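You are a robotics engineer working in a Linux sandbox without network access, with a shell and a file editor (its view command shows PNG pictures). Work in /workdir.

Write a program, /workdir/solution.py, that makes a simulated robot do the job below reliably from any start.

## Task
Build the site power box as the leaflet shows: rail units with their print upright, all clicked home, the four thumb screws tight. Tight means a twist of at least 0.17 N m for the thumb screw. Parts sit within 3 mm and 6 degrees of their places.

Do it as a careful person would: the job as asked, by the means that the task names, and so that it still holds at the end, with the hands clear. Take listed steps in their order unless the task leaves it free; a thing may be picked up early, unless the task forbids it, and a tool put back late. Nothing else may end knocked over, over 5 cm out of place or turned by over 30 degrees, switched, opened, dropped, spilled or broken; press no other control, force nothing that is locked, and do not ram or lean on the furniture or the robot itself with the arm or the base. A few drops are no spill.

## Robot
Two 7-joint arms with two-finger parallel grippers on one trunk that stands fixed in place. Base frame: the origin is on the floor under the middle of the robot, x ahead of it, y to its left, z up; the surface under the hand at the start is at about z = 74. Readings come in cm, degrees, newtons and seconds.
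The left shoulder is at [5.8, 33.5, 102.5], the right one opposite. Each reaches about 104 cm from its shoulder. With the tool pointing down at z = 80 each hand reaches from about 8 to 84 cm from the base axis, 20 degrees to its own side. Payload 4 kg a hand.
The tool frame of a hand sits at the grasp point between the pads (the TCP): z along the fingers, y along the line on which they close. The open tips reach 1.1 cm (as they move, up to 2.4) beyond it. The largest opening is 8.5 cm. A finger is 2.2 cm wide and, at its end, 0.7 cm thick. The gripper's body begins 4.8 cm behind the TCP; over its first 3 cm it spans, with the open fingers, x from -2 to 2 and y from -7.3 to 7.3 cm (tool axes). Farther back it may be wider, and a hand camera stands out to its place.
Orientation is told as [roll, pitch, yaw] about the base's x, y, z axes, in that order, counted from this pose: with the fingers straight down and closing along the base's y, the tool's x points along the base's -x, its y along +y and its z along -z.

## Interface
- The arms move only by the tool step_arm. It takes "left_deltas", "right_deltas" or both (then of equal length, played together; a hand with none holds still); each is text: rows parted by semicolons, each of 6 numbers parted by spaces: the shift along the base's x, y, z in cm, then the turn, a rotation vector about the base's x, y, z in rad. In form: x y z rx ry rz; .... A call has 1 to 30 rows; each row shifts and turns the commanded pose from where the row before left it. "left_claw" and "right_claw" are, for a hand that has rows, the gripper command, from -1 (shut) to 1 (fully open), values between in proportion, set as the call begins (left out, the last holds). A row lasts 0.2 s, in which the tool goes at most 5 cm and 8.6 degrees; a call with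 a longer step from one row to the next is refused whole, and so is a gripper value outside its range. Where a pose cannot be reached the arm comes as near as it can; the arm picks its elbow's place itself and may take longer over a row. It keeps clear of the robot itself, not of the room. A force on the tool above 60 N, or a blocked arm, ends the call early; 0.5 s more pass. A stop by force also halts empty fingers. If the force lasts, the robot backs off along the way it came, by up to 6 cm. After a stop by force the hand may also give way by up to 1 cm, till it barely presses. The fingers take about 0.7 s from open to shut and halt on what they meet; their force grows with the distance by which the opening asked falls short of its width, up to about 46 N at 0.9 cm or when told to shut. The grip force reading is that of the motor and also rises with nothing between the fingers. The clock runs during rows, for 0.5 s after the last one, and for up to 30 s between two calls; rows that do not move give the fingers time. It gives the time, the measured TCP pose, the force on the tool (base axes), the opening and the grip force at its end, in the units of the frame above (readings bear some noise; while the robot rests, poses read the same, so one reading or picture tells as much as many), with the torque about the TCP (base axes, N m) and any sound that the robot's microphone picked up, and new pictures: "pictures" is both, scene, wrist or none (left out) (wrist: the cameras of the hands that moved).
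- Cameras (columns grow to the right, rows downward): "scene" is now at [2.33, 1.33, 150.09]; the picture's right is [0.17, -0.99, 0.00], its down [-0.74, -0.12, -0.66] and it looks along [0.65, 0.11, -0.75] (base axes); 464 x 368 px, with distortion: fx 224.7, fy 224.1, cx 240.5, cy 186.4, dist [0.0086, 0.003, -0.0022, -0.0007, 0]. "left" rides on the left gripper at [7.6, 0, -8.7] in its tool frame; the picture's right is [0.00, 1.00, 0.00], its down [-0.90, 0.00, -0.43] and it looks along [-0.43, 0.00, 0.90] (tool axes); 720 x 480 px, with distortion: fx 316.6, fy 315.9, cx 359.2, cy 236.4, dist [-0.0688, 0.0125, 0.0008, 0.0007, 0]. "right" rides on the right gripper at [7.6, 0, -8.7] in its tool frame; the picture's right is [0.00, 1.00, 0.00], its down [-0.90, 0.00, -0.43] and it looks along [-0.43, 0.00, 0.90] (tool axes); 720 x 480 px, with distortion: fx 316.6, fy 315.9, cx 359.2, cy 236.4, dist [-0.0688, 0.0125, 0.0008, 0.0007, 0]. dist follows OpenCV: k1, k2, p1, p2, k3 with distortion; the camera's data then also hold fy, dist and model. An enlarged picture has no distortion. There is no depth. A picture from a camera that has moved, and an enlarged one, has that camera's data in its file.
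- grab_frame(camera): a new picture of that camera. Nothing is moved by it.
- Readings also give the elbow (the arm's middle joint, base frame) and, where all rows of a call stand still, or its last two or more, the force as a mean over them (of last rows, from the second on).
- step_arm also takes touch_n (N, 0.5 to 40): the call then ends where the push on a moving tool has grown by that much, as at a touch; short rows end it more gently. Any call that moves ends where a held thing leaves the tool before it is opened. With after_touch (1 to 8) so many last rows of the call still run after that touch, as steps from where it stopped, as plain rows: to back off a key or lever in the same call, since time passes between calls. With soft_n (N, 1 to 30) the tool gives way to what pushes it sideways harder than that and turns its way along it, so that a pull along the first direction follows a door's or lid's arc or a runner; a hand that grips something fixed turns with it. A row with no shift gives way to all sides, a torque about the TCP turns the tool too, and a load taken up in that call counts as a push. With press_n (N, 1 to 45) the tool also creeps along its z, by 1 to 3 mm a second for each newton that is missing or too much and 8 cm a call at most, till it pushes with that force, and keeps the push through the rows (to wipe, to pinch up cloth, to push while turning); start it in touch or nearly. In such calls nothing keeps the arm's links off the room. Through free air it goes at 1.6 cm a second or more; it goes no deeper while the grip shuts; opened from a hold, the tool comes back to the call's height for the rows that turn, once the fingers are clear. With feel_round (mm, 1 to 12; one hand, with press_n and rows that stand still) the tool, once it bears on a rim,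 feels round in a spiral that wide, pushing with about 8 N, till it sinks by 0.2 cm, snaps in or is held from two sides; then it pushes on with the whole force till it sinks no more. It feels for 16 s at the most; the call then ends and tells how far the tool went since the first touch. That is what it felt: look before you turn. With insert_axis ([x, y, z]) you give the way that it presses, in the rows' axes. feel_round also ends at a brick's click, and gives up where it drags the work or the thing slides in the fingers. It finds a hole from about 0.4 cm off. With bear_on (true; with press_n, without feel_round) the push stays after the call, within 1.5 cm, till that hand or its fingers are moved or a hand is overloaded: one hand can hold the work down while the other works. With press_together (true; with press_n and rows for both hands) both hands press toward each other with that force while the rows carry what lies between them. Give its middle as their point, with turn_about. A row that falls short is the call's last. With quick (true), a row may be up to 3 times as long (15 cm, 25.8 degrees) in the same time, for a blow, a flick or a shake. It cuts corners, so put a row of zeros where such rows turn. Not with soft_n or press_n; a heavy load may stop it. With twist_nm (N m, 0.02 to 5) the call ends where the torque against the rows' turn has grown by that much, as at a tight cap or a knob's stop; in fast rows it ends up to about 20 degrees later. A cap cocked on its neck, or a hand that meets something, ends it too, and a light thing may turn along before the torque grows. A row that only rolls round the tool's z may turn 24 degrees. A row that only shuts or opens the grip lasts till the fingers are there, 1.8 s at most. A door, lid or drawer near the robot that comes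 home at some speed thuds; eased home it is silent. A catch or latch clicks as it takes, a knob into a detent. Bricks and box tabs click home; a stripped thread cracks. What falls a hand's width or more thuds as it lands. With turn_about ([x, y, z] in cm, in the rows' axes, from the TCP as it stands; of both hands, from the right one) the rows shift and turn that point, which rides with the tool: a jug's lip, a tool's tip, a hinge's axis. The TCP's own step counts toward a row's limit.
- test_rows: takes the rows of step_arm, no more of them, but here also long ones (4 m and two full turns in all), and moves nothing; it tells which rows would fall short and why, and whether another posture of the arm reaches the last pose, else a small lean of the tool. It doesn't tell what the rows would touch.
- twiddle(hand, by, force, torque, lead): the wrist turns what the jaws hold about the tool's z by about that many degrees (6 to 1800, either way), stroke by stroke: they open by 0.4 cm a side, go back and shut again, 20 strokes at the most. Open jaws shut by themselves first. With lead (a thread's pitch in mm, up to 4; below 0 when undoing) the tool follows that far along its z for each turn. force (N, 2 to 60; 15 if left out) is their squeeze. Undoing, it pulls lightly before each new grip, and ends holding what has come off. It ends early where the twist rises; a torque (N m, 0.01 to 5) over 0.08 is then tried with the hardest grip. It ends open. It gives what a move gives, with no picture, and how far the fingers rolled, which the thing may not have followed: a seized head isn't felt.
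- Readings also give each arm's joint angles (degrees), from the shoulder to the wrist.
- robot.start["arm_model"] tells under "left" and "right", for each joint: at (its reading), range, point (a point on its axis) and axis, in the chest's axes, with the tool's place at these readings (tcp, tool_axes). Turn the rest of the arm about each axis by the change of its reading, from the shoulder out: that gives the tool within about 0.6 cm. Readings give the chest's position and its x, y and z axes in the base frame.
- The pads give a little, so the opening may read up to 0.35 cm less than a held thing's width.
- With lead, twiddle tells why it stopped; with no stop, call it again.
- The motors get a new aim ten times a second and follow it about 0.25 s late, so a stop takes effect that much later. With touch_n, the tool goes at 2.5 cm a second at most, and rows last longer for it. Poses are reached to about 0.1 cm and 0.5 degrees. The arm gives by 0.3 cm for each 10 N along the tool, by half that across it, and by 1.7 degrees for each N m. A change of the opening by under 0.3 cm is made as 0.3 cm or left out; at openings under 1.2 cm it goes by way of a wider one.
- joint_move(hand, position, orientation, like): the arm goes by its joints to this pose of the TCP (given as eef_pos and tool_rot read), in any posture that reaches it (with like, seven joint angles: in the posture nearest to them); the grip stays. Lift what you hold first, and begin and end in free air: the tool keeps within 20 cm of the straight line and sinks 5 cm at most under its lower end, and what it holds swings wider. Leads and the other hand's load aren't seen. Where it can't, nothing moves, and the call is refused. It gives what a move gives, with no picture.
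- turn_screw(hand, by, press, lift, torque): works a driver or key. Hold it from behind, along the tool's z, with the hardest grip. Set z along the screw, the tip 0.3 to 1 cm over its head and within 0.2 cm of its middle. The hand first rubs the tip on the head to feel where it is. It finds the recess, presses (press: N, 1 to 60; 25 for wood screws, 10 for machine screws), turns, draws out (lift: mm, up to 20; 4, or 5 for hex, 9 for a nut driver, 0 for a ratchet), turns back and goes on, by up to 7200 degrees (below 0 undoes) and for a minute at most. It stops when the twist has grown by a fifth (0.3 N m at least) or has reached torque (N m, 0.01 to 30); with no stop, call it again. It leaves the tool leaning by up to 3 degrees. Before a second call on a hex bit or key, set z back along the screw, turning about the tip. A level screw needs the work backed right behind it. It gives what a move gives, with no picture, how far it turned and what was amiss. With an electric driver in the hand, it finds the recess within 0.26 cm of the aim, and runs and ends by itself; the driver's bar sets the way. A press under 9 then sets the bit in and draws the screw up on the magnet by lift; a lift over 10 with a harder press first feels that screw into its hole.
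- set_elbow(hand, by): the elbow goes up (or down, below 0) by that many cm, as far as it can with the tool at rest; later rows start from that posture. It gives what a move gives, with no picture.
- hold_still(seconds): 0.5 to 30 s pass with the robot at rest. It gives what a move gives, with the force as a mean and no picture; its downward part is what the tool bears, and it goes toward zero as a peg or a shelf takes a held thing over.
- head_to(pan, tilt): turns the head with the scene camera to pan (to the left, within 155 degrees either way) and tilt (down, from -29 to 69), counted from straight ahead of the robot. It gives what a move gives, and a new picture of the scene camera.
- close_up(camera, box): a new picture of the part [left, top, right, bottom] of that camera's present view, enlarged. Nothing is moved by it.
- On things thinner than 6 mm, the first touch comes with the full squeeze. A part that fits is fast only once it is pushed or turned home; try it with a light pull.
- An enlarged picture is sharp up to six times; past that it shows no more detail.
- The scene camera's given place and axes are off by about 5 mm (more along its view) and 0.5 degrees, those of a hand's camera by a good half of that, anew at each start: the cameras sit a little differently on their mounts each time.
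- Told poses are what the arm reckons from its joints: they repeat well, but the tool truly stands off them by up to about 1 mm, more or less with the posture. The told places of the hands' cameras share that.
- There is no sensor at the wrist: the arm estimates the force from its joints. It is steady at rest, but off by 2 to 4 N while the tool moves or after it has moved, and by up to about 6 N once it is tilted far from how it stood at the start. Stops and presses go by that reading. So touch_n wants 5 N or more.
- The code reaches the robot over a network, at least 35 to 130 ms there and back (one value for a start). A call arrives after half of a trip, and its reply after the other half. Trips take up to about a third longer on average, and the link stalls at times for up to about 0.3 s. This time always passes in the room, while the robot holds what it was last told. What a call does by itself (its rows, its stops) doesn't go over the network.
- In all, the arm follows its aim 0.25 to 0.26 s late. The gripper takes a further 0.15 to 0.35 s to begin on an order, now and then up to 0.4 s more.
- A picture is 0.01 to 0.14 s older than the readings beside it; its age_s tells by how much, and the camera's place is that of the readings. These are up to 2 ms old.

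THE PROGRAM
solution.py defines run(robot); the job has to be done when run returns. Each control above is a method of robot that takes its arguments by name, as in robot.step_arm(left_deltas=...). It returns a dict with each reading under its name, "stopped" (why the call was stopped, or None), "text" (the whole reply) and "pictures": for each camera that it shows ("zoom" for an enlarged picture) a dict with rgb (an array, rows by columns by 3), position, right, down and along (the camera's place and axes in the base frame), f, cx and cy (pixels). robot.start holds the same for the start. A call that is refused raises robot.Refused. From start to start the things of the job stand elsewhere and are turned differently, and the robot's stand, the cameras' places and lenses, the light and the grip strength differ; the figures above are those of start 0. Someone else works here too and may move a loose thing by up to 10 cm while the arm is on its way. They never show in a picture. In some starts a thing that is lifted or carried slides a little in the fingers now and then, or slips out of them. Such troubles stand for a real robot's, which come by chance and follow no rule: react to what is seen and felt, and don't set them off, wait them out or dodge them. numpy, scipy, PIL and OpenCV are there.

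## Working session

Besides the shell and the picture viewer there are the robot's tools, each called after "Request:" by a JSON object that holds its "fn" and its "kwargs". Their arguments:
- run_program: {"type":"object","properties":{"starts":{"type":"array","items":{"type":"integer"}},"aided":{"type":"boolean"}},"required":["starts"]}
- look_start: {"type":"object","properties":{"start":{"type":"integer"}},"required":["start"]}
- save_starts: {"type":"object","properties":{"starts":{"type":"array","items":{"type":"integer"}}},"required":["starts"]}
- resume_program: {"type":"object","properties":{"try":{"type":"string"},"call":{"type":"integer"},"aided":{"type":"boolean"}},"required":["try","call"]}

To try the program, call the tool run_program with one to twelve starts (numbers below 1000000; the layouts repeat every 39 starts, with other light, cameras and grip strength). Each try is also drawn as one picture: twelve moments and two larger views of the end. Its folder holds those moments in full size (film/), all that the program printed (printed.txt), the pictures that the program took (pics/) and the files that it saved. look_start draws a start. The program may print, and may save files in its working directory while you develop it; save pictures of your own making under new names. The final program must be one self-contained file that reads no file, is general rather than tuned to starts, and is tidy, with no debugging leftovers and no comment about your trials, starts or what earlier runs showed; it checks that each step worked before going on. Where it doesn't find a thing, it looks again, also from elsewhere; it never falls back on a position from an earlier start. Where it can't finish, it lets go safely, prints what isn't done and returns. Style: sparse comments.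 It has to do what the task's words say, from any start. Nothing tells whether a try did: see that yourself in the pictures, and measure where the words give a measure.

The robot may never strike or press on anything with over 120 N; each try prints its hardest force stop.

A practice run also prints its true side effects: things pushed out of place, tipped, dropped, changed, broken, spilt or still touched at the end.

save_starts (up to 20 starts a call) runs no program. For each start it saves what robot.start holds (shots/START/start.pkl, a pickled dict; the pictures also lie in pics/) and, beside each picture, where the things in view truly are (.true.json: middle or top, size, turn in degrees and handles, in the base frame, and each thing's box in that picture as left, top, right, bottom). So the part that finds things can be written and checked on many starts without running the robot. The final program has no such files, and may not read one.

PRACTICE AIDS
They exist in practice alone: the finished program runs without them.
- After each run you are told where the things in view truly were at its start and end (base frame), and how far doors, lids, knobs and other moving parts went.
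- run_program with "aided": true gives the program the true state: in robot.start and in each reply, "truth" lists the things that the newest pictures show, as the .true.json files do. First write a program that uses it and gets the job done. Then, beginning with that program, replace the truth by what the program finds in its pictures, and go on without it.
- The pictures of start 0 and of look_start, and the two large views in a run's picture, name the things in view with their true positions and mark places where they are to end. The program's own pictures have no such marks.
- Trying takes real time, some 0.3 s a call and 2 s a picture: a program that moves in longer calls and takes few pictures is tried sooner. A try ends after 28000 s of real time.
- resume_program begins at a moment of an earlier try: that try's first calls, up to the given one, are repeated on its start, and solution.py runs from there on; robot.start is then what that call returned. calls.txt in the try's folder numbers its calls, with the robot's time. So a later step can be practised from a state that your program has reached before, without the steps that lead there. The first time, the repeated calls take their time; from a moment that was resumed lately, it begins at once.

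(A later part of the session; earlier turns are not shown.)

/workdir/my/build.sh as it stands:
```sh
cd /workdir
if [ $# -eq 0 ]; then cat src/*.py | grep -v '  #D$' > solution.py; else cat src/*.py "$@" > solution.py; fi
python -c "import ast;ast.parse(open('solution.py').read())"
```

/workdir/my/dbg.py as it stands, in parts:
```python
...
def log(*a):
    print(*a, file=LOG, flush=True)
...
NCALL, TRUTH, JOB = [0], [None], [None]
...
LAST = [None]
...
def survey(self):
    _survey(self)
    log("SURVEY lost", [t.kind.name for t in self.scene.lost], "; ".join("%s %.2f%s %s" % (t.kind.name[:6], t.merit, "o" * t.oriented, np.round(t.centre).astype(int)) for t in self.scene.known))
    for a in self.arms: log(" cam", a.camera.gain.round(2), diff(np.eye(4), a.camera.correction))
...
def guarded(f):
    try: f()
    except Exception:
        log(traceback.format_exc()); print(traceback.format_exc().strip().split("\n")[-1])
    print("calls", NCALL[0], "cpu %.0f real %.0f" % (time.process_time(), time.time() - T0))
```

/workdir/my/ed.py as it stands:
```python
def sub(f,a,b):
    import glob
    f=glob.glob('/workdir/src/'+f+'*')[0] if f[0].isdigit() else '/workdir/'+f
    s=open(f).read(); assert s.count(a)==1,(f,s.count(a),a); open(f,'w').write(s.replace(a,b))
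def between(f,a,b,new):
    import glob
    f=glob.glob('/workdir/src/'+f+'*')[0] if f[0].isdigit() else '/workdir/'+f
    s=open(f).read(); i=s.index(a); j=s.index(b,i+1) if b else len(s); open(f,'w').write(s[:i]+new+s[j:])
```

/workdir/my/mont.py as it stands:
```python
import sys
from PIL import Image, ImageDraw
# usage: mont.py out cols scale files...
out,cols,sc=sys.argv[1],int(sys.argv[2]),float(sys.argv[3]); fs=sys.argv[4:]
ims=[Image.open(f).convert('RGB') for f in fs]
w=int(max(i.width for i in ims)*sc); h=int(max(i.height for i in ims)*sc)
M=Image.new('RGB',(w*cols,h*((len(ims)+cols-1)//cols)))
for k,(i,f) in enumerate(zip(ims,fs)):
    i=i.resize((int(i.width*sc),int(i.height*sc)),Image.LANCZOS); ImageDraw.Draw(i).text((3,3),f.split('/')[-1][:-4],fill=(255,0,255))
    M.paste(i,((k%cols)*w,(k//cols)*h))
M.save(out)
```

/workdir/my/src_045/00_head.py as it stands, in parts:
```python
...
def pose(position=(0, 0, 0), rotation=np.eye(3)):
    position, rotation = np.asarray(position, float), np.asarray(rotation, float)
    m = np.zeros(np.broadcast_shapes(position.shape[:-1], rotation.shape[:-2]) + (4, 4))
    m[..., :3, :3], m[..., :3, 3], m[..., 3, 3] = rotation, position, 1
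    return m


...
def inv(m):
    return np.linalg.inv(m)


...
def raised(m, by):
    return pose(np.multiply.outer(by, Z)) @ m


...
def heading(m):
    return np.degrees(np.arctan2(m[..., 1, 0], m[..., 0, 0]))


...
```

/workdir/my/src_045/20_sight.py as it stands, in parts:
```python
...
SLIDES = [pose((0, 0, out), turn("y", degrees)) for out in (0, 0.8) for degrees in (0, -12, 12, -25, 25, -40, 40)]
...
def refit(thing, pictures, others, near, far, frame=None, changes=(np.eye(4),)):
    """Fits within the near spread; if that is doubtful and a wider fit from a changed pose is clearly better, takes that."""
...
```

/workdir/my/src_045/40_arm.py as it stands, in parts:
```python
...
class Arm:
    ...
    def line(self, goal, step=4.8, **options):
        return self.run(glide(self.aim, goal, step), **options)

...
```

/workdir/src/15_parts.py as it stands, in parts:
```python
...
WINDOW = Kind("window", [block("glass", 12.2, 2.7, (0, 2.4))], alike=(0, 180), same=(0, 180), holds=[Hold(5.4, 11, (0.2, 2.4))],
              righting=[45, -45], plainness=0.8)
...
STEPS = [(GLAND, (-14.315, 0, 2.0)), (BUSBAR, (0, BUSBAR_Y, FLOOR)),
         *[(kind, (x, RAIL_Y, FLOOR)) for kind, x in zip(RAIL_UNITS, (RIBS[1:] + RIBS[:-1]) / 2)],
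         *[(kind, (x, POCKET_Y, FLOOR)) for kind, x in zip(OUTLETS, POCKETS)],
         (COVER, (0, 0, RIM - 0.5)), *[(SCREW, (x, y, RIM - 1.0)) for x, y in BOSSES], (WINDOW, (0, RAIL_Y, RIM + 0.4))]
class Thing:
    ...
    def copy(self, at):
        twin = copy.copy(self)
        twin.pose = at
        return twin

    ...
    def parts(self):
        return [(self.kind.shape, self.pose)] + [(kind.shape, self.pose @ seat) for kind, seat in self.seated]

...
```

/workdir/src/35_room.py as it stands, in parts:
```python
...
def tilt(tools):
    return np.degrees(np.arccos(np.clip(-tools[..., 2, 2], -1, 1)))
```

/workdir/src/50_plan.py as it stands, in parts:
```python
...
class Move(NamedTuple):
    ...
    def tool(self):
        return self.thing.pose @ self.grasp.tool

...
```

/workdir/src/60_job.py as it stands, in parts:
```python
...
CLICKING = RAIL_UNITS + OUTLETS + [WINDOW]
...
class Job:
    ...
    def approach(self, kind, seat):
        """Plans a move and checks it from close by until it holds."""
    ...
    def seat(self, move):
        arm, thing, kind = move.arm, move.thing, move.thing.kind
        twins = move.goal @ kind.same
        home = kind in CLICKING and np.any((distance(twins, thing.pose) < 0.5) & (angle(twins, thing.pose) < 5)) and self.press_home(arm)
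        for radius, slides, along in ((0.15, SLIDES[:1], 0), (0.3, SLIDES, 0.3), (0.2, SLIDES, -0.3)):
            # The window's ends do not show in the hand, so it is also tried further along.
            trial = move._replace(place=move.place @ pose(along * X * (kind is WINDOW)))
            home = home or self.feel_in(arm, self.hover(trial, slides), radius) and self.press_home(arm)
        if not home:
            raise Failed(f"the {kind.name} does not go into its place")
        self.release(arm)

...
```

```bash
cd /workdir && cat src/50_plan.py
```

```text
# ---------------------------------------------------------------- planning

ELBOW_ROOM = 14


class Move(NamedTuple):
    """Take a thing with an arm and a grasp, and put it at a place: in an anchor's frame, on the table, or (None) wherever it can go."""
    cost: float
    thing: Thing
    arm: Arm = None
    grasp: Grasp = None
    place: np.ndarray = None
    anchor: Thing = None

    @property
    def goal(self):
        return self.place if self.anchor is None else self.anchor.pose @ self.place

    @property
    def tool(self):
        return self.thing.pose @ self.grasp.tool

    @property
    def viewpoint(self):
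        """From where the thing is checked before it is taken; a screw shows best from above."""
        tool = best = self.tool
        if self.thing.kind is SCREW and (tool @ self.arm.mount)[2, 2] > -0.7:
            best = pose(tool[:3, 3], aligning(tool[:3, 2], -Z) @ tool[:3, :3])
        return self.arm.within_reach(*map(standoff, [best, *glide(best, tool)]))

    @contextmanager
    def shunned_on_failure(self):
        try:
            yield
        except Failed:
            if not self.arm.emptied:
                self.thing.shunned.append((self.arm, self.grasp.family))
            raise


def standoff(tool):
    return raised(backed(tool, 3), 5)


class Planner:
    """Finds the next move that brings one thing nearer to its seat; given some leeway for the fingers, it also tries awkward ways."""

    def __init__(self, scene, arms, thing, seat, *ignored, leeway=0.0):
        self.scene, self.arms, self.thing, self.kind, self.seat = scene, arms, thing, thing.kind, seat
        self.leeway, self.steepest = max(leeway, 0.1 * thing.astray), 76 if leeway else 61
        self.bold = self.leeway > 0
        self.grasps, self.relief = grasps_of(thing.kind, self.bold), scene.relief(thing, *ignored)

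    def costs(self, at, wanted=True, lift=6.0, ease=45, steepest=None, slant=0.2):
        """What it costs each arm to hold the thing at a pose with each grasp."""
        tools = at @ self.grasps.tools
        chosen = np.flatnonzero(wanted & (tilt(tools) < (steepest or self.steepest)) & (np.abs(tools[:, 2, 1]) < slant))
        chosen = chosen[has_room(tools[chosen], self.grasps.widths[chosen], self.grasps.openings[chosen], self.relief, self.leeway)]
        costs, tools = np.full((len(self.arms), len(tools)), np.inf), tools[chosen]
        for k, arm in enumerate(self.arms):
            costs[k, chosen] = arm.kinematics.strain(raised(tools[:, None], [0, lift])).mean(1) + (tilt(tools) / ease) ** 2 + 8 * tools[:, 2, 1] ** 2
        return costs

    def leading(self, costs, count):
        """Marks the cheapest few grasps of each family."""
        costs, marked = costs.min(0), np.zeros(costs.shape[1], bool)
        for family in np.unique(self.grasps.families[np.isfinite(costs)]):
            members = np.flatnonzero((self.grasps.families == family) & np.isfinite(costs))
            marked[members[np.argsort(costs[members])[:count]]] = True
        return marked

    @cached_property
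    def taking(self):
        tools = standoff(self.thing.pose @ self.grasps.tools)
        way = [np.minimum(distance(arm.aim, tools) / 8, 1) + np.minimum(angle(arm.aim, tools) / 60, 1) for arm in self.arms]
        lift = self.relief.lacking(self.thing.pose, bulk_points(self.kind), 3) + 1
        costs = self.costs(self.thing.pose, lift=lift, slant=0.72 if self.thing.astray else 0.2) + self.grasps.costs + np.array(way)
        for (arm, family), failures in Counter(self.thing.shunned).items():
            costs[self.arms.index(arm), self.grasps.families == family] += 4 * failures ** 2
        return costs

    def seating(self, place, wanted=True, anchor=None):
        at = (anchor or self.scene.case).pose @ place
        lift = self.relief.lacking(at, bulk_points(self.kind), 2)
        sideways = np.degrees(np.arccos(-(at @ self.grasps.tools @ self.arms[0].mount)[:, 2, 2]))
        unseen = (np.maximum(sideways - 55, 0) / 12) ** 2
        if self.kind is SCREW:
            return self.costs(at, wanted, lift) + unseen + 1.5 * (sideways < 28)
        return self.costs(at, wanted, lift, 18, 31 + 15 * self.bold) + unseen

    def cheapest(self, costs, place, anchor=None):
        arm, grasp = np.unravel_index(costs.argmin(), costs.shape)
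        return Move(costs[arm, grasp], self.thing, self.arms[arm], self.grasps[grasp], place, anchor)

    def direct(self):
        wanted = self.leading(self.taking, 4) if self.kind is SCREW else np.isfinite(self.taking).any(0)
        places = self.seat @ self.kind.same
        return min((self.cheapest(self.taking + self.seating(place, wanted), place, self.scene.case) for place in places), key=lambda m: m.cost)

    def onward(self, rest):
        """For each arm and grasp: the cost of the move after the thing has been put down in a rest."""
        if upright(rest) or self.kind is SCREW:
            wanted = np.abs((rest @ self.grasps.tools)[:, 2, 1]) < 0.2
            return np.min([self.seating(place, wanted) for place in self.seat @ self.kind.same], 0) + self.grasps.costs
        tools = self.kind.rests[0] @ self.grasps.tools
        return np.tile(np.where(tilt(tools) < self.steepest, (tilt(tools) / 45) ** 2 + self.grasps.costs, np.inf), (len(self.arms), 1))

    def free_spots(self, rest, near, spots=None, away=None):
        """Poses on the table with room around them, and what each costs, the handiest first."""
        case = self.scene.case.former if self.scene.case.pose is None else self.scene.case.pose
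        if spots is None:
            places = grid(*[middle + np.arange(7 - half, half - 7, 3.5) for middle, half in zip(self.scene.table, TABLE_HALF)], [0])
            spots = (pose(places)[:, None] @ yawed(heading(case) + np.arange(0, 360, 30)) @ rest).reshape(-1, 4, 4)
        points = apply(spots, bulk_points(self.kind))
        free, roomy = [self.relief.under(points, k).max(1) < TABLE_Z + Relief.MARGINS[k] + 0.05 for k in (2, 3)]
        extra = (distance(spots, near) + distance(spots, case)) / 30 + 1.5 * ~roomy + self.relief.brink(spots) / 4
        if away is not None:
            free &= distance(spots[:, None], away).min(1) > ELBOW_ROOM + 2 + self.kind.shape.radius
        nearest = np.flatnonzero(free)[np.argsort(extra[free])][:1500]
        return spots[nearest], extra[nearest]

    @cached_property
    def stowing(self):
        """For each grasp: the least penalty with which it lets the thing be put down."""
        bare, least = Relief(self.scene.table, []), np.full(len(self.grasps), 25.0)
        for rest, penalty in self.kind.ways_down:
            tools = rest @ self.grasps.tools
            chosen = np.flatnonzero((tilt(tools) < 66) & (least > penalty))
            least[chosen[has_room(tools[chosen], self.grasps.widths[chosen], self.grasps.openings[chosen], bare, -0.1)]] = penalty
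        return least

    def stow(self, arm):
        """Where an arm can set down what it holds, if need be as it hangs from the hand, so that it is best taken again."""
        hanging = self.kind.lowered(pose(rotation=DOWN) @ arm.hold)
        hanging = raised(hanging, max(0, TABLE_Z + 0.3 + fingertip(arm.grasp.width) - (hanging @ inv(arm.hold))[2, 3]))
        best = Move(np.inf, self.thing)
        for rest, penalty in [*self.kind.ways_down, (hanging, 25)]:
            spots, extra = self.free_spots(rest, arm.aim)
            tools = spots @ inv(arm.hold)
            costs = extra + penalty + arm.kinematics.strain(raised(tools, 3)) + (tilt(tools) / 45) ** 2 + angle(arm.aim, tools) / 60
            handy = np.argsort(costs)[:100]
            for k in handy[(tilt(tools[handy]) < 70) & has_room(tools[handy], arm.grasp.width, arm.grasp.opening, self.relief, 0.1)][::7]:
                if costs[k] < best.cost - 3:
                    again = self.costs(spots[k] if penalty > 4 else self.kind.settled(spots[k])) + self.grasps.costs + self.stowing
                    best = min(best, Move(costs[k] + min(again.min(), 25), self.thing, arm, arm.grasp, spots[k]), key=lambda m: m.cost)
        if best.arm is None:
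            raise Failed(f"there is no room for the {self.kind.name}")
        return best

    def sound(self, rest):
        """The grasps that keep the fingers level and off the table when the thing is in a rest."""
        tips = backed(rest @ self.grasps.tools, -fingertip(self.grasps.widths))
        lowest = tips[:, 2, 3] - 1.1 * np.abs(tips[:, 2, 0]) + self.leeway
        return (tilt(tips) < self.steepest) & (np.abs(tips[:, 2, 1]) < 0.2) & (lowest > TABLE_Z + Relief.MARGINS[0])

    def via(self, rest, spots=None, away=None):
        """The best move to a free spot on the table from which the thing can go on."""
        onward = self.onward(rest)
        spots, extra = self.free_spots(rest, self.thing.pose, spots, away)
        if upright(rest):
            extra = extra + angle(spots[:, None], self.scene.case.pose @ self.kind.same).min(1) / 120
        legs, hopes = [], extra
        for costs in (self.taking, onward):
            costs = np.where(self.sound(rest), costs, np.inf)
            legs.append((costs, self.leading(costs, 8)))
            hope = np.full(len(spots), np.inf)
            for k, arm in enumerate(self.arms):
                best = np.flatnonzero(self.leading(costs[k:k + 1], 1))
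                best = best[np.argsort(costs[k, best])[:8]]
                if len(best) and len(spots):
                    there = raised(spots[:, None] @ self.grasps.tools[best], 4)
                    hope = np.minimum(hope, (arm.kinematics.strain(there) + (tilt(there) / 45) ** 2 + costs[k, best]).min(1))
            hopes = hopes + hope
        best = Move(np.inf, self.thing)
        for k in np.argsort(hopes)[:120]:
            if hopes[k] > best.cost - 0.3 or not np.isfinite(hopes[k]):
                break
            first, second = [costs + self.costs(spots[k], wanted) for costs, wanted in legs]
            best = min(best, self.cheapest(first + second.min() + extra[k], spots[k]), key=lambda m: m.cost)
        return best

    def pinch(self):
        """Lifts the thing out by any nip that there is room for."""
        if not (pinches := pinches_of(self.thing)):
            return None
        self.grasps, itself = Grasps(pinches), Relief(self.scene.table, self.thing.parts)
        passing = has_room(self.thing.pose @ self.grasps.tools, self.grasps.openings, self.grasps.openings, itself)
        return self.cheapest(np.where(passing, self.taking + self.stowing / 2.5, np.inf), None)

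    def drag(self):
        """Slides the thing under the shut fingertips to the nearest spot at which it can be taken; an upended screw topples as it goes."""
        thing, yaws = self.thing, heading(self.scene.case.pose) + np.arange(0, 360, 30)
        corners = apply(thing.pose, self.kind.shape.corners)
        top = corners[corners[:, 2] > corners[:, 2].max() - 0.05].mean(0)
        yaw, lean, shift = grid(yaws, spaced(-67.5, 67.5, 7.5), [0, -0.7, 0.7]).T
        tips = top + turn("z", yaw) @ X * shift[:, None] + np.outer(1.1 * np.abs(np.sin(np.radians(lean))), Z)
        tools = backed(pose(tips, turn("z", yaw) @ turn("y", lean) @ DOWN), fingertip(0))
        awkward = np.abs(lean) / 10 + 10 * np.abs(np.sin(np.radians(lean)) * (shift + np.sign(lean)))
        skin = self.kind.shape.surface(250)[0]
        skin = skin[self.relief.under(apply(thing.pose, skin), 0) < apply(thing.pose, skin)[:, 2] + 0.2]
        for length in (4,) if thing.upended else (3, 6, 10, 15, 21):
            moves = []
            for towards in turn("z", yaws):
                way = pose(np.outer(spaced(0, length, 1.0), towards @ X))
                on_table = np.all(np.abs(apply(way[-1], top)[:2] - self.scene.table) < TABLE_HALF - 6)
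                if on_table and self.relief.lacking(way[-1 if self.leeway > 0.2 else 1:] @ thing.pose, skin, 0).max() < 0.3:
                    paths, there = way[:, None] @ tools, way[-1] @ thing.pose
                    clear = has_room(paths.reshape(-1, 4, 4), 0.0, 0.0, self.relief, self.leeway).reshape(len(way), -1).all(0)
                    efforts = np.where(clear, [arm.kinematics.strain(paths).max(0) + awkward for arm in self.arms], np.inf)
                    arm, k = np.unravel_index(efforts.argmin(), efforts.shape)
                    if np.isfinite(efforts[arm, k]):
                        lying = pose((top + 2 * towards @ X) * (1, 1, 0), towards @ turn("z", 180)) @ SCREW.rests[1]
                        onward = min(self.costs(lying).min(), 30) if thing.upended else self.costs(there).min()
                        touch = Grasp(inv(thing.pose) @ tools[k], 0.0, 0.0, 0.0, -1)
                        moves.append(Move(efforts[arm, k] + onward, thing, self.arms[arm], touch, there))
            if moves and np.isfinite((best := min(moves, key=lambda m: m.cost)).cost):
                return best
        return Move(np.inf, thing)

    def move(self, earlier=None):
        """Straight to the seat if that can be done well, else by way of the table."""
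        thing, kind = self.thing, self.kind
        if thing.upended:
            return self.drag()
        direct = self.direct() if thing.pose[2, 2] > 0.2 or kind is SCREW else Move(np.inf, thing)
        if direct.cost < 12 + 4 * thing.handled and (thing.oriented or not thing.astray):
            return direct
        if earlier is not None and earlier.anchor is None and earlier.place is not None and earlier.grasp.width:
            again = self.via(kind.settled(earlier.place), earlier.place[None])
            if again.cost < earlier.cost + 2:
                return again
        moves = [direct._replace(cost=direct.cost + 10 * (not thing.oriented))] + ([] if kind is SCREW else [self.via(kind.rests[0])])
        if min(m.cost for m in moves) > 28 and (thing.astray or kind is BUSBAR):
            moves.append(self.cheapest(self.taking + 25 + self.stowing / 2.5, None))
        elif min(m.cost for m in moves) > 28 and not upright(thing.pose):
            moves.append(self.via(kind.lowered(thing.pose)))
        return min(moves, key=lambda m: m.cost)


def clearing_move(scene, arms, thing, seat, leeway):
    """A move that takes away a neighbour which is in the way of a thing or of its seat, or None."""
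    def possible(without):
        return np.isfinite(Planner(scene, arms, thing, seat, *without, leeway=leeway).move().cost)

    ends = np.array([thing.pose, scene.case.pose @ seat])
    gaps = {t: distance(ends, t.pose).min() - t.kind.shape.radius for t in scene.known if t is not thing and t.kind.holds}
    near = [t for t in sorted(gaps, key=gaps.get)[:5] if gaps[t] < ELBOW_ROOM]
    if possible(near):
        for neighbour in [n for n in near if not possible([t for t in near if t is not n])] or near:
            kind = neighbour.kind
            planner = Planner(scene, arms, neighbour, pose(dict(STEPS)[kind]), leeway=leeway)
            for rest in [kind.rests[0]] * (kind is not SCREW) + [kind.lowered(neighbour.pose)]:
                move = planner.via(rest, away=ends)
                if np.isfinite(move.cost):
                    return move


def next_move(scene, arms, things, seat, earlier=None):
    """The best next move for one of several like things; failing that, one that clears a neighbour away, or pinches or drags a thing free."""
    def choices():
        for leeway in (0.0, 0.1):
            yield [Planner(scene, arms, thing, seat, leeway=leeway).move(earlier) for thing in things]
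            yield from ([clearing_move(scene, arms, thing, seat, leeway)] for thing in things)
        yield [Planner(scene, arms, thing, seat).pinch() for thing in things if len(thing.shunned) < 3]
        yield [Planner(scene, arms, thing, seat).drag() for thing in things if thing.handled < 4]
        yield [Planner(scene, arms, thing, seat, leeway=0.3).move(earlier) for thing in things]
        yield [Planner(scene, arms, thing, seat, leeway=0.3).pinch() for thing in things]
        for leeway in (0.0, 0.45):
            yield [Planner(scene, arms, thing, seat, leeway=leeway).drag() for thing in things]

    for moves in choices():
        if moves := [move for move in moves if move and np.isfinite(move.cost)]:
            return min(moves, key=lambda m: m.cost)
    raise Failed(f"no way to take the {things[0].kind.name}")


def meeting(scene, giver, taker):
    """Where a busbar held edgeways is handed over, with each hand leaning to its own side, and the taker's grasp."""
    relief, held_at, choices = scene.relief(), inv(giver.hold)[0, 3], []
    turns = pose(rotation=(turn("z", [0, 25, -25, 180, 155, 205])[:, None] @ turn("x", [45, -45])).reshape(-1, 3, 3))
    places = (pose(grid(spaced(45, 70, 5), spaced(-15, 15, 5), [TABLE_Z + 13]))[:, None] @ turns).reshape(-1, 4, 4)
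    for flip in (0, 180):
        tips = pose((held_at - np.copysign(5.8, held_at), 0, 0.6), turn("z", flip) @ DOWN)
        grasp, costs = Grasp(backed(tips, fingertip(1.0)), 1.0, 2.6, 0.0, -1), relief.brink(places) / 4
        for arm, tools in ((giver, places @ inv(giver.hold)), (taker, places @ grasp.tool)):
            fine = (tools[:, 1, 2] * arm.kinematics.side < 0) & (tilt(tools) < 60) & (relief.lacking(tools, arm.bulk, 3) < 0)
            costs = costs + np.where(fine, arm.kinematics.strain(tools), np.inf)
        choices.append((costs.min(), places[costs.argmin()], grasp))
    cost, place, grasp = min(choices, key=lambda choice: choice[0])
    if not np.isfinite(cost):
        raise Failed("the hands cannot meet")
    return place, grasp


def best_stroke(scene, arms, screw, seat):
    """An arm and its clockwise stroke about a standing screw, as tool poses in the case's frame; the hand leans if it must."""
    relief, choices = Relief(scene.table, scene.parts(screw)), []
    for arm, lean, height in itertools.product(arms, (0, 15, -15, 30, -30, 45, -45), (2.8, 3.1, 3.4)):
        turns = turn("z", np.arange(0, -540, -7.5)) @ turn("y", lean) @ DOWN
        local = backed(pose(apply(seat, (height + SCREW_TRAVEL) * Z), turns), fingertip(SCREW_HEAD) - 0.8)
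        tools = scene.case.pose @ local
        strain = np.maximum(arm.kinematics.strain(tools), arm.kinematics.strain(raised(tools, 4)))
        for level, points in enumerate(hand_points(SCREW_HEAD + 0.8, SCREW_HEAD + 1)):
            strain[relief.lacking(tools, points, level) > 0] = np.inf
        for count in (7, 10, 13, 19, 25):
            costs = np.lib.stride_tricks.sliding_window_view(strain, count).max(1) + 70 / count + abs(lean) / 12 + 3 * height
            choices.append((costs.min() + (arm is not arms[0]), arm, local[costs.argmin():][:count:1 if lean else 3]))
    cost, arm, stroke = min(choices, key=lambda choice: choice[0])
    if not np.isfinite(cost):
        raise Failed("a thumb screw is out of reach")
    return arm, stroke
```

```bash
cd /workdir && grep -ho "heard[^/|]*" runs/04[5-8]_start*/log.txt runs/03*_start*/log.txt 2>/dev/null | sed "s/['\]].*//" | sort | uniq -c | sort -rn | head -30; grep -n "clicked" src/*.py my/*.py | grep -v solution_ | cut -c1-170
```

```text
    790 heard: snap
     12 heard: pop
      6 heard: thud
      1 heard: snap, pop
      1 heard: pop, pop, pop, pop, pop, pop
      1 heard: pop', 'heard: snap', 'heard: pop', 'heard: snap
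      1 heard: pop', '', '', '
      1 heard: pop', '', '
src/40_arm.py:115:        self.clicked = False
src/40_arm.py:144:        self.clicked |= any("heard" in line and "snap" in line for line in reply["text"].splitlines())
src/60_job.py:181:        arm.held, arm.hold, arm.grasp, arm.clicked = thing, inv(grasp.tool), grasp, False
src/60_job.py:315:        if kind not in CLICKING or arm.clicked:
src/60_job.py:319:        if arm.clicked or arm.line(raised(rest, 1), 0.25, touch_n=7)["stopped"]:
my/x1.py:4:        self.clicked = False
my/x1.py:8:        self.clicked |= any("heard" in line and "snap" in line for line in reply["text"].splitlines())
my/x1.py:72:        if kind not in CLICKING or arm.clicked:
my/x1.py:76:        if arm.clicked or arm.line(raised(rest, 1), 0.25, touch_n=7)["stopped"]:
my/x1.py:85:            arm.clicked = False
```

```bash
cd /workdir && grep -B3 -A3 "heard: \(snap, \)\?pop" runs/04[5-7]_start*/log.txt runs/03*_start*/log.txt 2>/dev/null | grep -v "pop, pop" | sed 's/runs\///; s/_start/:/; s/\/log.txt//' | cut -c1-190 | head -70
```

```text
045:464-  look v1176 odd [] 
045:464-  hold 0.91 [-0.05  0.01 -0.14] [ 0.  -0.   0.1] 
045:464-#1177 2580s step_ Rdeltas=1 | [69.31 -0.5  88.01] t15 F[-2.  4.  2.] g5.38  
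045:464:#1178 2583s step_ Rdeltas=4 touch_n=10 | [69.37 -0.5  82.81] t15 F[-2.  2.  2.] g5.38 STOP  4 : touch heard: pop
045:464-#1179 2585s step_ Rdeltas=1 touch_n=10 | [69.41 -0.53 82.63] t16 F[-2.  2.  3.] g5.38 STOP  1 : touch heard: snap
045:464-  proud 0.16
045:464-#1180 2587s step_ Rdeltas=5 touch_n=40 | [69.43 -0.52 82.6 ] t16 F[-3.  2.  4.] g5.38 STOP  4 : touch 
--
046:472-#548 1193s step_ Ldeltas=2 | [63.91 -4.18 82.58] t15 F[ 1. -2. -5.] g4.52  
046:472-#549 1194s step_ Ldeltas=5 | [69.42  4.87 89.68] t15 F[ 0.  0. -1.] g3.38 STOP  5 : the held thing left the tool; the commanded pose is now the measured one 
046:472-FAILED the left arm was interrupted: stopped in row 5 (left hand): the held thing left the tool; the commanded pose is now the measured one 
046:472:#550 1199s step_ Ldeltas=8 touch_n=10 | [69.43  4.57 79.64] t15 F[ 1. -2. -3.] g0.00 STOP  6 : touch heard: pop
046:472-#551 1201s step_ Ldeltas=3 touch_n=10 | [69.4   4.38 79.52] t15 F[ 1. -0. -1.] g0.00 STOP  1 : touch heard: snap
046:472-#552 1202s step_ Ldeltas=1 Lclaw=-0.77 | [69.41  4.41 79.56] t15 F[ 2. -3.  0.] g0.99  
046:472-NOTE lost@552 earth 0.98
--
046:472-#1264 2811s step_ Ldeltas=2 touch_n=12 | [68.31  9.67 82.94] t15 F[-2.  0.  3.] g8.51  
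046:472-#1265 2813s step_ Ldeltas=1 Lclaw=-1.0 | [68.29  9.54 83.01] t15 F[ 0. -2.  3.] g7.03  
046:472-#1266 2815s step_ Ldeltas=2 | [68.84 10.03 84.63] t16 F[ 6. -0. -1.] g6.57  
046:472-  look v1268 odd [] 
046:472-  hold 0.64 [-0.15  0.01  0.81] [  0.4 -24.8  -0. ] 
046:472-#1269 2821s step_ Ldeltas=7 | [ 59.62 -15.85  80.93] t25 F[-0.  4. 11.] g5.40  
--
046:473-#255 529s step_ Ldeltas=1 | [69.25  8.69 89.8 ] t15 F[ 0. -1. -0.] g4.49  
046:473-#256 533s step_ Ldeltas=5 touch_n=10 | [69.3   8.71 81.72] t15 F[-1. -2.  1.] g4.49 STOP  5 : touch 
046:473-  proud 0.15
046:473:#257 535s step_ Ldeltas=5 touch_n=40 | [69.29  8.71 81.58] t16 F[-2. -1.  2.] g4.49 STOP  4 : touch heard: snap, pop
046:473-#258 536s step_ Ldeltas=1 Lclaw=0.31 | [69.3   8.7  81.47] t15 F[-2. -2.  3.] g5.61  heard: snap
046:473-#259 537s step_ Ldeltas=2 | [69.3  8.7 84. ] t15 F[ 0.  0. -2.] g5.61  
046:473-== circuit breaker at call 259 cpu 133 real 675
--
047:478-  look v1105 odd [] case 0.90 d0.04o e[ 0.  -0.1  0. ]; screw  0.90 d0.03o 
047:478-  hold 0.89 [-0.   -0.06 -0.19] [-0.   0.7  0. ] 
047:478-#1106 2399s step_ Rdeltas=1 | [55.99  1.11 87.56] t1 F[ 0. -1. -1.] g5.40  
047:478:#1107 2402s step_ Rdeltas=4 touch_n=10 | [56.    1.16 81.94] t1 F[1. 1. 2.] g5.40 STOP  4 : touch heard: pop
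047:478-  proud 0.19
047:478-#1108 2404s step_ Rdeltas=5 touch_n=40 | [56.02  1.21 81.9 ] t1 F[ 2. -1.  2.] g5.40 STOP  4 : touch heard: snap
047:478-#1109 2406s step_ Rdeltas=1 Rclaw=0.4 | [55.92  1.11 81.75] t1 F[ 2. -2.  2.] g6.01  
--
033:334-#166 345s step_ Rdeltas=2 | [ 55.3  -21.95  82.38] t0 F[-1.  1. -2.] g4.47  
033:334-#167 347s step_ Rdeltas=8 | [57.68 -2.62 89.52] t0 F[-0.  1.  0.] g2.67 STOP  7 : the held thing left the tool; the commanded pose is now the measured one 
033:334-FAILED the right arm was interrupted: stopped in row 7 (right hand): the held thing left the tool; the commanded pose is now the measured one 
033:334:#168 353s step_ Rdeltas=8 touch_n=10 | [57.66 -2.69 78.14] t0 F[-1.  1.  1.] g0.00 STOP  7 : touch heard: pop
033:334-#169 354s step_ Rdeltas=3 touch_n=10 | [57.68 -2.7  78.14] t0 F[-0.  0.  0.] g0.00 STOP  1 : touch heard: snap
033:334:#170 355s step_ Rdeltas=1 Rclaw=-0.77 | [57.65 -2.55 78.16] t0 F[-1.  2.  0.] g1.00  heard: pop
033:334-NOTE lost@170 circu 0.86
033:334-#171 356s step_ Rdeltas=2 | [57.66 -2.64 85.18] t0 F[-1.  2.  0.] g1.00  heard: snap
033:334-== circuit breaker at call 171 cpu 95 real 609
--
035:361-  proud 0.18
035:361-#780 1683s step_ Ldeltas=5 touch_n=40 | [56.02  1.85 82.24] t1 F[-1. -2.  0.] g5.40 STOP  4 : touch 
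035:361-#781 1685s step_ Ldeltas=7 | [56.04  1.85 82.24] t1 F[ 1. -7. -3.] g5.40  
035:361:#782 1686s step_ Ldeltas=4 touch_n=7 | [55.98  1.99 83.14] t1 F[ 1. -1. -1.] g5.40  heard: pop
035:361-#783 1687s step_ Ldeltas=2 | [56.02  1.97 84.73] t1 F[-0. -1. -3.] g5.40  
035:361-#784 1688s step_ Ldeltas=3 | [56.01  1.39 87.56] t1 F[ 1.  1. -1.] g5.40  
035:361-  look v785 odd [] case 0.87 d0.04o ; screw  0.96 d0.05o 
```

```bash
cd /workdir && cp -r src my/src_049 && cat > /tmp/e.py <<'EOF'
from ed import *
sub('50', '''a screw shows best from above."""''', '''a screw shows best from above, and the window's ends from afar."""''')
sub('50', '''        tool = best = self.tool
''', '''        tool = self.tool
        best = raised(tool, 11 * (self.thing.kind is WINDOW))
''')
sub('40', "        self.clicked = False\n", "        self.clicks = 0\n")
sub('40', '''        self.clicked |= any("heard" in line and "snap" in line for line in reply["text"].splitlines())
''', '''        # A neighbour that is pushed aside pops loose and snaps back, which must not pass for the held part's click.
        self.clicks += sum(line.count("snap") - line.count("pop") for line in reply["text"].splitlines() if "heard" in line)
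''')
sub('60', "arm.held, arm.hold, arm.grasp, arm.clicked = thing, inv(grasp.tool), grasp, False", "arm.held, arm.hold, arm.grasp, arm.clicks = thing, inv(grasp.tool), grasp, 0")
sub('60', "if kind not in CLICKING or arm.clicked:", "if kind not in CLICKING or arm.clicks > 0:")
sub('60', "if arm.clicked or arm.line(", "if arm.clicks > 0 or arm.line(")
sub('60', "(0.3, SLIDES, 0.3), (0.2, SLIDES, -0.3))", "(0.3, SLIDES, 0.25), (0.2, SLIDES, -0.25))")
EOF
PYTHONPATH=/workdir/my python /tmp/e.py && diff -r my/src_049 src; cat > my/e13.py <<'EOF'


def run(robot):
    def f():
        job = Job(robot); S = job.scene
        job.survey()
        w = next(t for t in S.things if t.kind is WINDOW); first = w.pose
        def off(at): return (inv(first) @ at)[:2, 3].round(2), round(float((heading(inv(first) @ at) + 90) % 180 - 90), 1)
        w.pose = first @ pose((0.3, 0.2, 0))
        move = job.approach(WINDOW, pose(STEPS[-1][1]))
        log("EXP approach", move.arm.name, "call", NCALL[0], *off(w.pose), "merit %.2f" % w.merit, "grasp", move.grasp.tool[:3, 3].round(1), "tilt", tilt(move.tool).round())
        for d in (-0.3, 0.3, 0):
            t = w.copy(first @ pose((d, -d, 0))); m = S.refit(t, [LAST[0]], S.parts(w)); log("EXP from", d, *off(t.pose), "%.2f" % m)
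    guarded(f)
EOF
bash my/build.sh my/dbg.py my/e13.py
```

```text
diff -r my/src_049/40_arm.py src/40_arm.py
115c115
<         self.clicked = False
---
>         self.clicks = 0
144c144,145
<         self.clicked |= any("heard" in line and "snap" in line for line in reply["text"].splitlines())
---
>         # A neighbour that is pushed aside pops loose and snaps back, which must not pass for the held part's click.
>         self.clicks += sum(line.count("snap") - line.count("pop") for line in reply["text"].splitlines() if "heard" in line)
diff -r my/src_049/50_plan.py src/50_plan.py
27,28c27,29
<         """From where the thing is checked before it is taken; a screw shows best from above."""
<         tool = best = self.tool
---
>         """From where the thing is checked before it is taken; a screw shows best from above, and the window's ends from afar."""
>         tool = self.tool
>         best = raised(tool, 11 * (self.thing.kind is WINDOW))
diff -r my/src_049/60_job.py src/60_job.py
181c181
<         arm.held, arm.hold, arm.grasp, arm.clicked = thing, inv(grasp.tool), grasp, False
---
>         arm.held, arm.hold, arm.grasp, arm.clicks = thing, inv(grasp.tool), grasp, 0
315c315
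<         if kind not in CLICKING or arm.clicked:
---
>         if kind not in CLICKING or arm.clicks > 0:
319c319
<         if arm.clicked or arm.line(raised(rest, 1), 0.25, touch_n=7)["stopped"]:
---
>         if arm.clicks > 0 or arm.line(raised(rest, 1), 0.25, touch_n=7)["stopped"]:
328c328
<         for radius, slides, along in ((0.15, SLIDES[:1], 0), (0.3, SLIDES, 0.3), (0.2, SLIDES, -0.3)):
---
>         for radius, slides, along in ((0.15, SLIDES[:1], 0), (0.3, SLIDES, 0.25), (0.2, SLIDES, -0.25)):
```

Request:
{"fn": "run_program", "kwargs": {"starts": [464,475,479,469]}}

```text
start 464: the program ran to its end; ended at 72 s after 26 calls; force stops 0; side effects: none; picture: runs/050_start464/film.png
truly, at the start (base frame, cm): power box case middle [65.0, 0.0, 76.7], turned -90.0 degrees; copper busbar middle [45.7, -1.8, 75.4], turned -90.0 degrees; cable gland middle [49.8, 16.4, 75.7], turned 158.0 degrees; power box cover middle [68.7, 38.3, 76.2], turned -95.0 degrees; main switch middle [79.0, -15.6, 75.8], turned -176.0 degrees; earth leakage trip middle [77.7, -26.2, 75.8], turned 119.0 degrees; surge arrester middle [76.7, -52.1, 74.9], turned 39.0 degrees; supply lamp middle [72.1, -37.2, 74.9], turned -42.0 degrees; circuit breaker middle [53.5, -48.5, 74.9], turned 30.0 degrees; circuit breaker middle [60.9, -29.4, 74.9], turned -155.0 degrees; circuit breaker middle [63.4, -20.4, 74.9], turned -77.0 degrees; neutral block middle [43.8, -46.0, 74.9], turned 89.0 degrees; earth block middle [88.5, -38.9, 74.9], turned -166.0 degrees; yellow site outlet middle [60.8, -50.8, 76.6], turned 108.0 degrees; blue site outlet middle [45.6, -34.3, 76.6], turned 70.0 degrees; blue site outlet middle [57.1, -37.7, 76.6], turned 58.0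 degrees
truly, at the end (base frame, cm): power box case middle [65.0, 0.0, 76.7], turned -90.0 degrees; copper busbar middle [45.7, -1.8, 75.4], turned -90.0 degrees; cable gland middle [49.8, 16.4, 75.7], turned 158.0 degrees; power box cover middle [68.7, 38.3, 76.2], turned -95.0 degrees; main switch middle [79.0, -15.6, 75.8], turned -176.0 degrees; earth leakage trip middle [77.7, -26.2, 75.8], turned 119.0 degrees; surge arrester middle [76.7, -52.1, 74.9], turned 39.0 degrees; supply lamp middle [72.1, -37.2, 74.9], turned -42.0 degrees; circuit breaker middle [53.5, -48.5, 74.9], turned 30.0 degrees; circuit breaker middle [60.9, -29.4, 74.9], turned -155.0 degrees; circuit breaker middle [63.4, -20.4, 74.9], turned -77.0 degrees; neutral block middle [43.8, -46.0, 74.9], turned 89.0 degrees; earth block middle [88.5, -38.9, 74.9], turned -166.0 degrees; yellow site outlet middle [60.8, -50.8, 76.6], turned 108.0 degrees; blue site outlet middle [45.6, -34.3, 76.6], turned 70.0 degrees; blue site outlet middle [57.1, -37.7, 76.6], turned 58.0 degrees
calls 26 cpu 50 real 133

start 475: the program ran to its end; ended at 81 s after 31 calls; force stops 0; side effects: none; picture: runs/050_start475/film.png
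truly, at the start (base frame, cm): power box case middle [56.7, -3.0, 76.7], turned -85.0 degrees; copper busbar middle [34.6, -5.6, 75.4], turned -89.0 degrees; cable gland middle [33.0, 13.9, 75.7], turned 178.0 degrees; power box cover middle [58.7, 31.0, 76.2], turned 3.0 degrees; main switch middle [65.3, -24.3, 75.8], turned 64.0 degrees; earth leakage trip middle [49.5, -37.1, 75.8], turned 64.0 degrees; surge arrester middle [66.3, -54.1, 74.9], turned -112.0 degrees; supply lamp middle [59.4, -33.8, 74.9], turned -162.0 degrees; circuit breaker middle [50.7, -26.2, 77.4], turned -84.0 degrees; circuit breaker middle [68.4, -33.5, 74.9], turned -88.0 degrees; circuit breaker middle [36.1, -41.2, 74.9], turned 160.0 degrees; neutral block middle [65.3, -43.0, 74.9], turned 95.0 degrees; earth block middle [41.0, -25.2, 74.9], turned -180.0 degrees; yellow site outlet middle [32.8, -22.9, 76.6], turned -103.0 degrees; blue site outlet middle [36.0, -52.9, 76.6], turned -92.0 degrees; blue site outlet middle [46.3, -56.8, 76.6], turned -73.0 degrees
truly, at the end (base frame, cm): power box case middle [56.7, -3.0, 76.7], turned -85.0 degrees; copper busbar middle [34.6, -5.6, 75.4], turned -89.0 degrees; cable gland middle [33.0, 13.9, 75.7], turned 178.0 degrees; power box cover middle [58.7, 31.0, 76.2], turned 3.0 degrees; main switch middle [65.3, -24.3, 75.8], turned 64.0 degrees; earth leakage trip middle [49.5, -37.1, 75.8], turned 64.0 degrees; surge arrester middle [66.3, -54.1, 74.9], turned -112.0 degrees; supply lamp middle [59.4, -33.8, 74.9], turned -162.0 degrees; circuit breaker middle [50.7, -26.2, 77.4], turned -84.0 degrees; circuit breaker middle [68.4, -33.5, 74.9], turned -88.0 degrees; circuit breaker middle [36.1, -41.2, 74.9], turned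 160.0 degrees; neutral block middle [65.3, -43.0, 74.9], turned 95.0 degrees; earth block middle [41.0, -25.2, 74.9], turned -180.0 degrees; yellow site outlet middle [32.8, -22.9, 76.6], turned -103.0 degrees; blue site outlet middle [36.0, -52.9, 76.6], turned -92.0 degrees; blue site outlet middle [46.3, -56.8, 76.6], turned -73.0 degrees
calls 31 cpu 48 real 142

start 479: the program ran to its end; ended at 78 s after 29 calls; force stops 0; side effects: none; picture: runs/050_start479/film.png
truly, at the start (base frame, cm): power box case middle [60.0, -5.0, 76.7], turned -90.0 degrees; copper busbar middle [38.1, -8.2, 75.4], turned -79.0 degrees; cable gland middle [34.3, 23.2, 75.7], turned 146.0 degrees; power box cover middle [65.3, 33.1, 76.2], turned -88.0 degrees; main switch middle [53.7, -45.8, 75.8], turned -58.0 degrees; earth leakage trip middle [67.0, -33.0, 77.4], turned -90.0 degrees; surge arrester middle [79.1, -33.9, 74.9], turned 71.0 degrees; supply lamp middle [50.1, -56.9, 74.9], turned 4.0 degrees; circuit breaker middle [61.0, -53.8, 74.9], turned 107.0 degrees; circuit breaker middle [63.5, -24.9, 74.9], turned -120.0 degrees; circuit breaker middle [60.9, -37.7, 74.9], turned 80.0 degrees; neutral block middle [73.6, -47.4, 74.9], turned -112.0 degrees; earth block middle [39.6, -27.9, 74.9], turned 8.0 degrees; yellow site outlet middle [50.3, -25.6, 76.6], turned 0.0 degrees; blue site outlet middle [49.2, -34.5, 76.6], turned -175.0 degrees; blue site outlet middle [41.0, -46.8, 76.6], turned -42.0 degrees
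truly, at the end (base frame, cm): power box case middle [60.0, -5.0, 76.7], turned -90.0 degrees; copper busbar middle [38.1, -8.2, 75.4], turned -79.0 degrees; cable gland middle [34.3, 23.2, 75.7], turned 146.0 degrees; power box cover middle [65.3, 33.1, 76.2], turned -88.0 degrees; main switch middle [53.7, -45.8, 75.8], turned -58.0 degrees; earth leakage trip middle [67.0, -33.0, 77.4], turned -90.0 degrees; surge arrester middle [79.1, -33.9, 74.9], turned 71.0 degrees; supply lamp middle [50.1, -56.9, 74.9], turned 4.0 degrees; circuit breaker middle [61.0, -53.8, 74.9], turned 107.0 degrees; circuit breaker middle [63.5, -24.9, 74.9], turned -120.0 degrees; circuit breaker middle [60.9, -37.7, 74.9], turned 80.0 degrees; neutral block middle [73.6, -47.4, 74.9], turned -112.0 degrees; earth block middle [39.6, -27.9, 74.9], turned 8.0 degrees; yellow site outlet middle [50.3, -25.6, 76.6], turned 0.0 degrees; blue site outlet middle [49.2, -34.5, 76.6], turned -175.0 degrees; blue site outlet middle [41.0, -46.8, 76.6], turned -42.0 degrees
calls 29 cpu 50 real 143

start 469: the program ran to its end; ended at 78 s after 30 calls; force stops 0; side effects: none; picture: runs/050_start469/film.png
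truly, at the start (base frame, cm): power box case middle [58.5, 6.5, 76.7], turned -93.0 degrees; copper busbar middle [40.0, 5.0, 75.4], turned -90.0 degrees; cable gland middle [40.6, 16.8, 75.7], turned -126.0 degrees; power box cover middle [70.5, 50.6, 76.2], turned -100.0 degrees; main switch middle [75.3, -7.9, 75.8], turned -178.0 degrees; earth leakage trip middle [76.8, -19.6, 75.8], turned 16.0 degrees; surge arrester middle [68.3, -31.3, 74.9], turned -124.0 degrees; supply lamp middle [53.9, -34.4, 74.9], turned 83.0 degrees; circuit breaker middle [35.3, -8.0, 74.9], turned -179.0 degrees; circuit breaker middle [82.4, -34.8, 74.9], turned 133.0 degrees; circuit breaker middle [49.0, -48.5, 74.9], turned 111.0 degrees; neutral block middle [59.1, -14.7, 74.9], turned -84.0 degrees; earth block middle [68.4, -44.8, 74.9], turned 125.0 degrees; yellow site outlet middle [45.7, -14.1, 76.6], turned 176.0 degrees; blue site outlet middle [47.2, -22.4, 77.9], turned -83.0 degrees; blue site outlet middle [56.2, -23.9, 76.6], turned 135.0 degrees
truly, at the end (base frame, cm): power box case middle [58.5, 6.5, 76.7], turned -93.0 degrees; copper busbar middle [40.0, 5.0, 75.4], turned -90.0 degrees; cable gland middle [40.6, 16.8, 75.7], turned -126.0 degrees; power box cover middle [70.5, 50.6, 76.2], turned -100.0 degrees; main switch middle [75.3, -7.9, 75.8], turned -178.0 degrees; earth leakage trip middle [76.8, -19.6, 75.8], turned 16.0 degrees; surge arrester middle [68.3, -31.3, 74.9], turned -124.0 degrees; supply lamp middle [53.9, -34.4, 74.9], turned 83.0 degrees; circuit breaker middle [35.3, -8.0, 74.9], turned -179.0 degrees; circuit breaker middle [82.4, -34.8, 74.9], turned 133.0 degrees; circuit breaker middle [49.0, -48.5, 74.9], turned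 111.0 degrees; neutral block middle [59.1, -14.7, 74.9], turned -84.0 degrees; earth block middle [68.4, -44.8, 74.9], turned 125.0 degrees; yellow site outlet middle [45.7, -14.1, 76.6], turned 176.0 degrees; blue site outlet middle [47.2, -22.4, 77.9], turned -83.0 degrees; blue site outlet middle [56.2, -23.9, 76.6], turned 135.0 degrees
calls 30 cpu 49 real 138
```

```bash
cd /workdir; for d in runs/050_start*; do echo $d; grep -h "EXP\|Traceback\|Error\|look v" $d/log.txt | cut -c1-200; done; python my/mont.py /tmp/m.png 2 0.9 $(for d in runs/050_start*; do ls $d/v*.jpg | tail -1; done)
```

```text
runs/050_start464
  look v026 odd [] cover 0.94 d0.03o ; window 0.97 d0.40o 
EXP approach left call 26 [-0.01 -0.04] 0.2 merit 0.97 grasp [-0.5  0.   2.5] tilt 15.0
EXP from -0.3 [-0.01 -0.04] 0.2 0.97
EXP from 0.3 [-0.01 -0.04] 0.2 0.97
EXP from 0 [-0.01 -0.04] 0.2 0.97
runs/050_start469
  look v030 odd [] case 0.97 d0.20o ; cover 0.96 d0.00o ; window 0.99 d0.25o 
EXP approach left call 30 [ 0.16 -0.01] 0.0 merit 0.99 grasp [0.  0.  2.3] tilt 0.0
EXP from -0.3 [ 0.16 -0.01] 0.0 0.98
EXP from 0.3 [ 0.16 -0.01] 0.0 0.98
EXP from 0 [ 0.16 -0.01] 0.0 0.99
runs/050_start475
  look v031 odd [] cover 0.97 d0.09o ; window 0.96 d0.40o 
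EXP approach left call 31 [-0.09  0.09] 0.0 merit 0.96 grasp [-0.5  0.   2.5] tilt 15.0
EXP from -0.3 [-0.09  0.09] 0.0 0.96
EXP from 0.3 [-0.09  0.09] 0.0 0.96
EXP from 0 [-0.09  0.09] 0.0 0.96
runs/050_start479
  look v029 odd [] cable  0.69 d0.14o ; cover 0.90 d0.09o ; window 0.94 d0.30o 
EXP approach left call 29 [0.05 0.03] 0.1 merit 0.94 grasp [1.6 0.  2.3] tilt 0.0
EXP from -0.3 [0.05 0.03] 0.1 0.94
EXP from 0.3 [0.05 0.03] 0.1 0.94
EXP from 0 [0.05 0.03] 0.1 0.94
```

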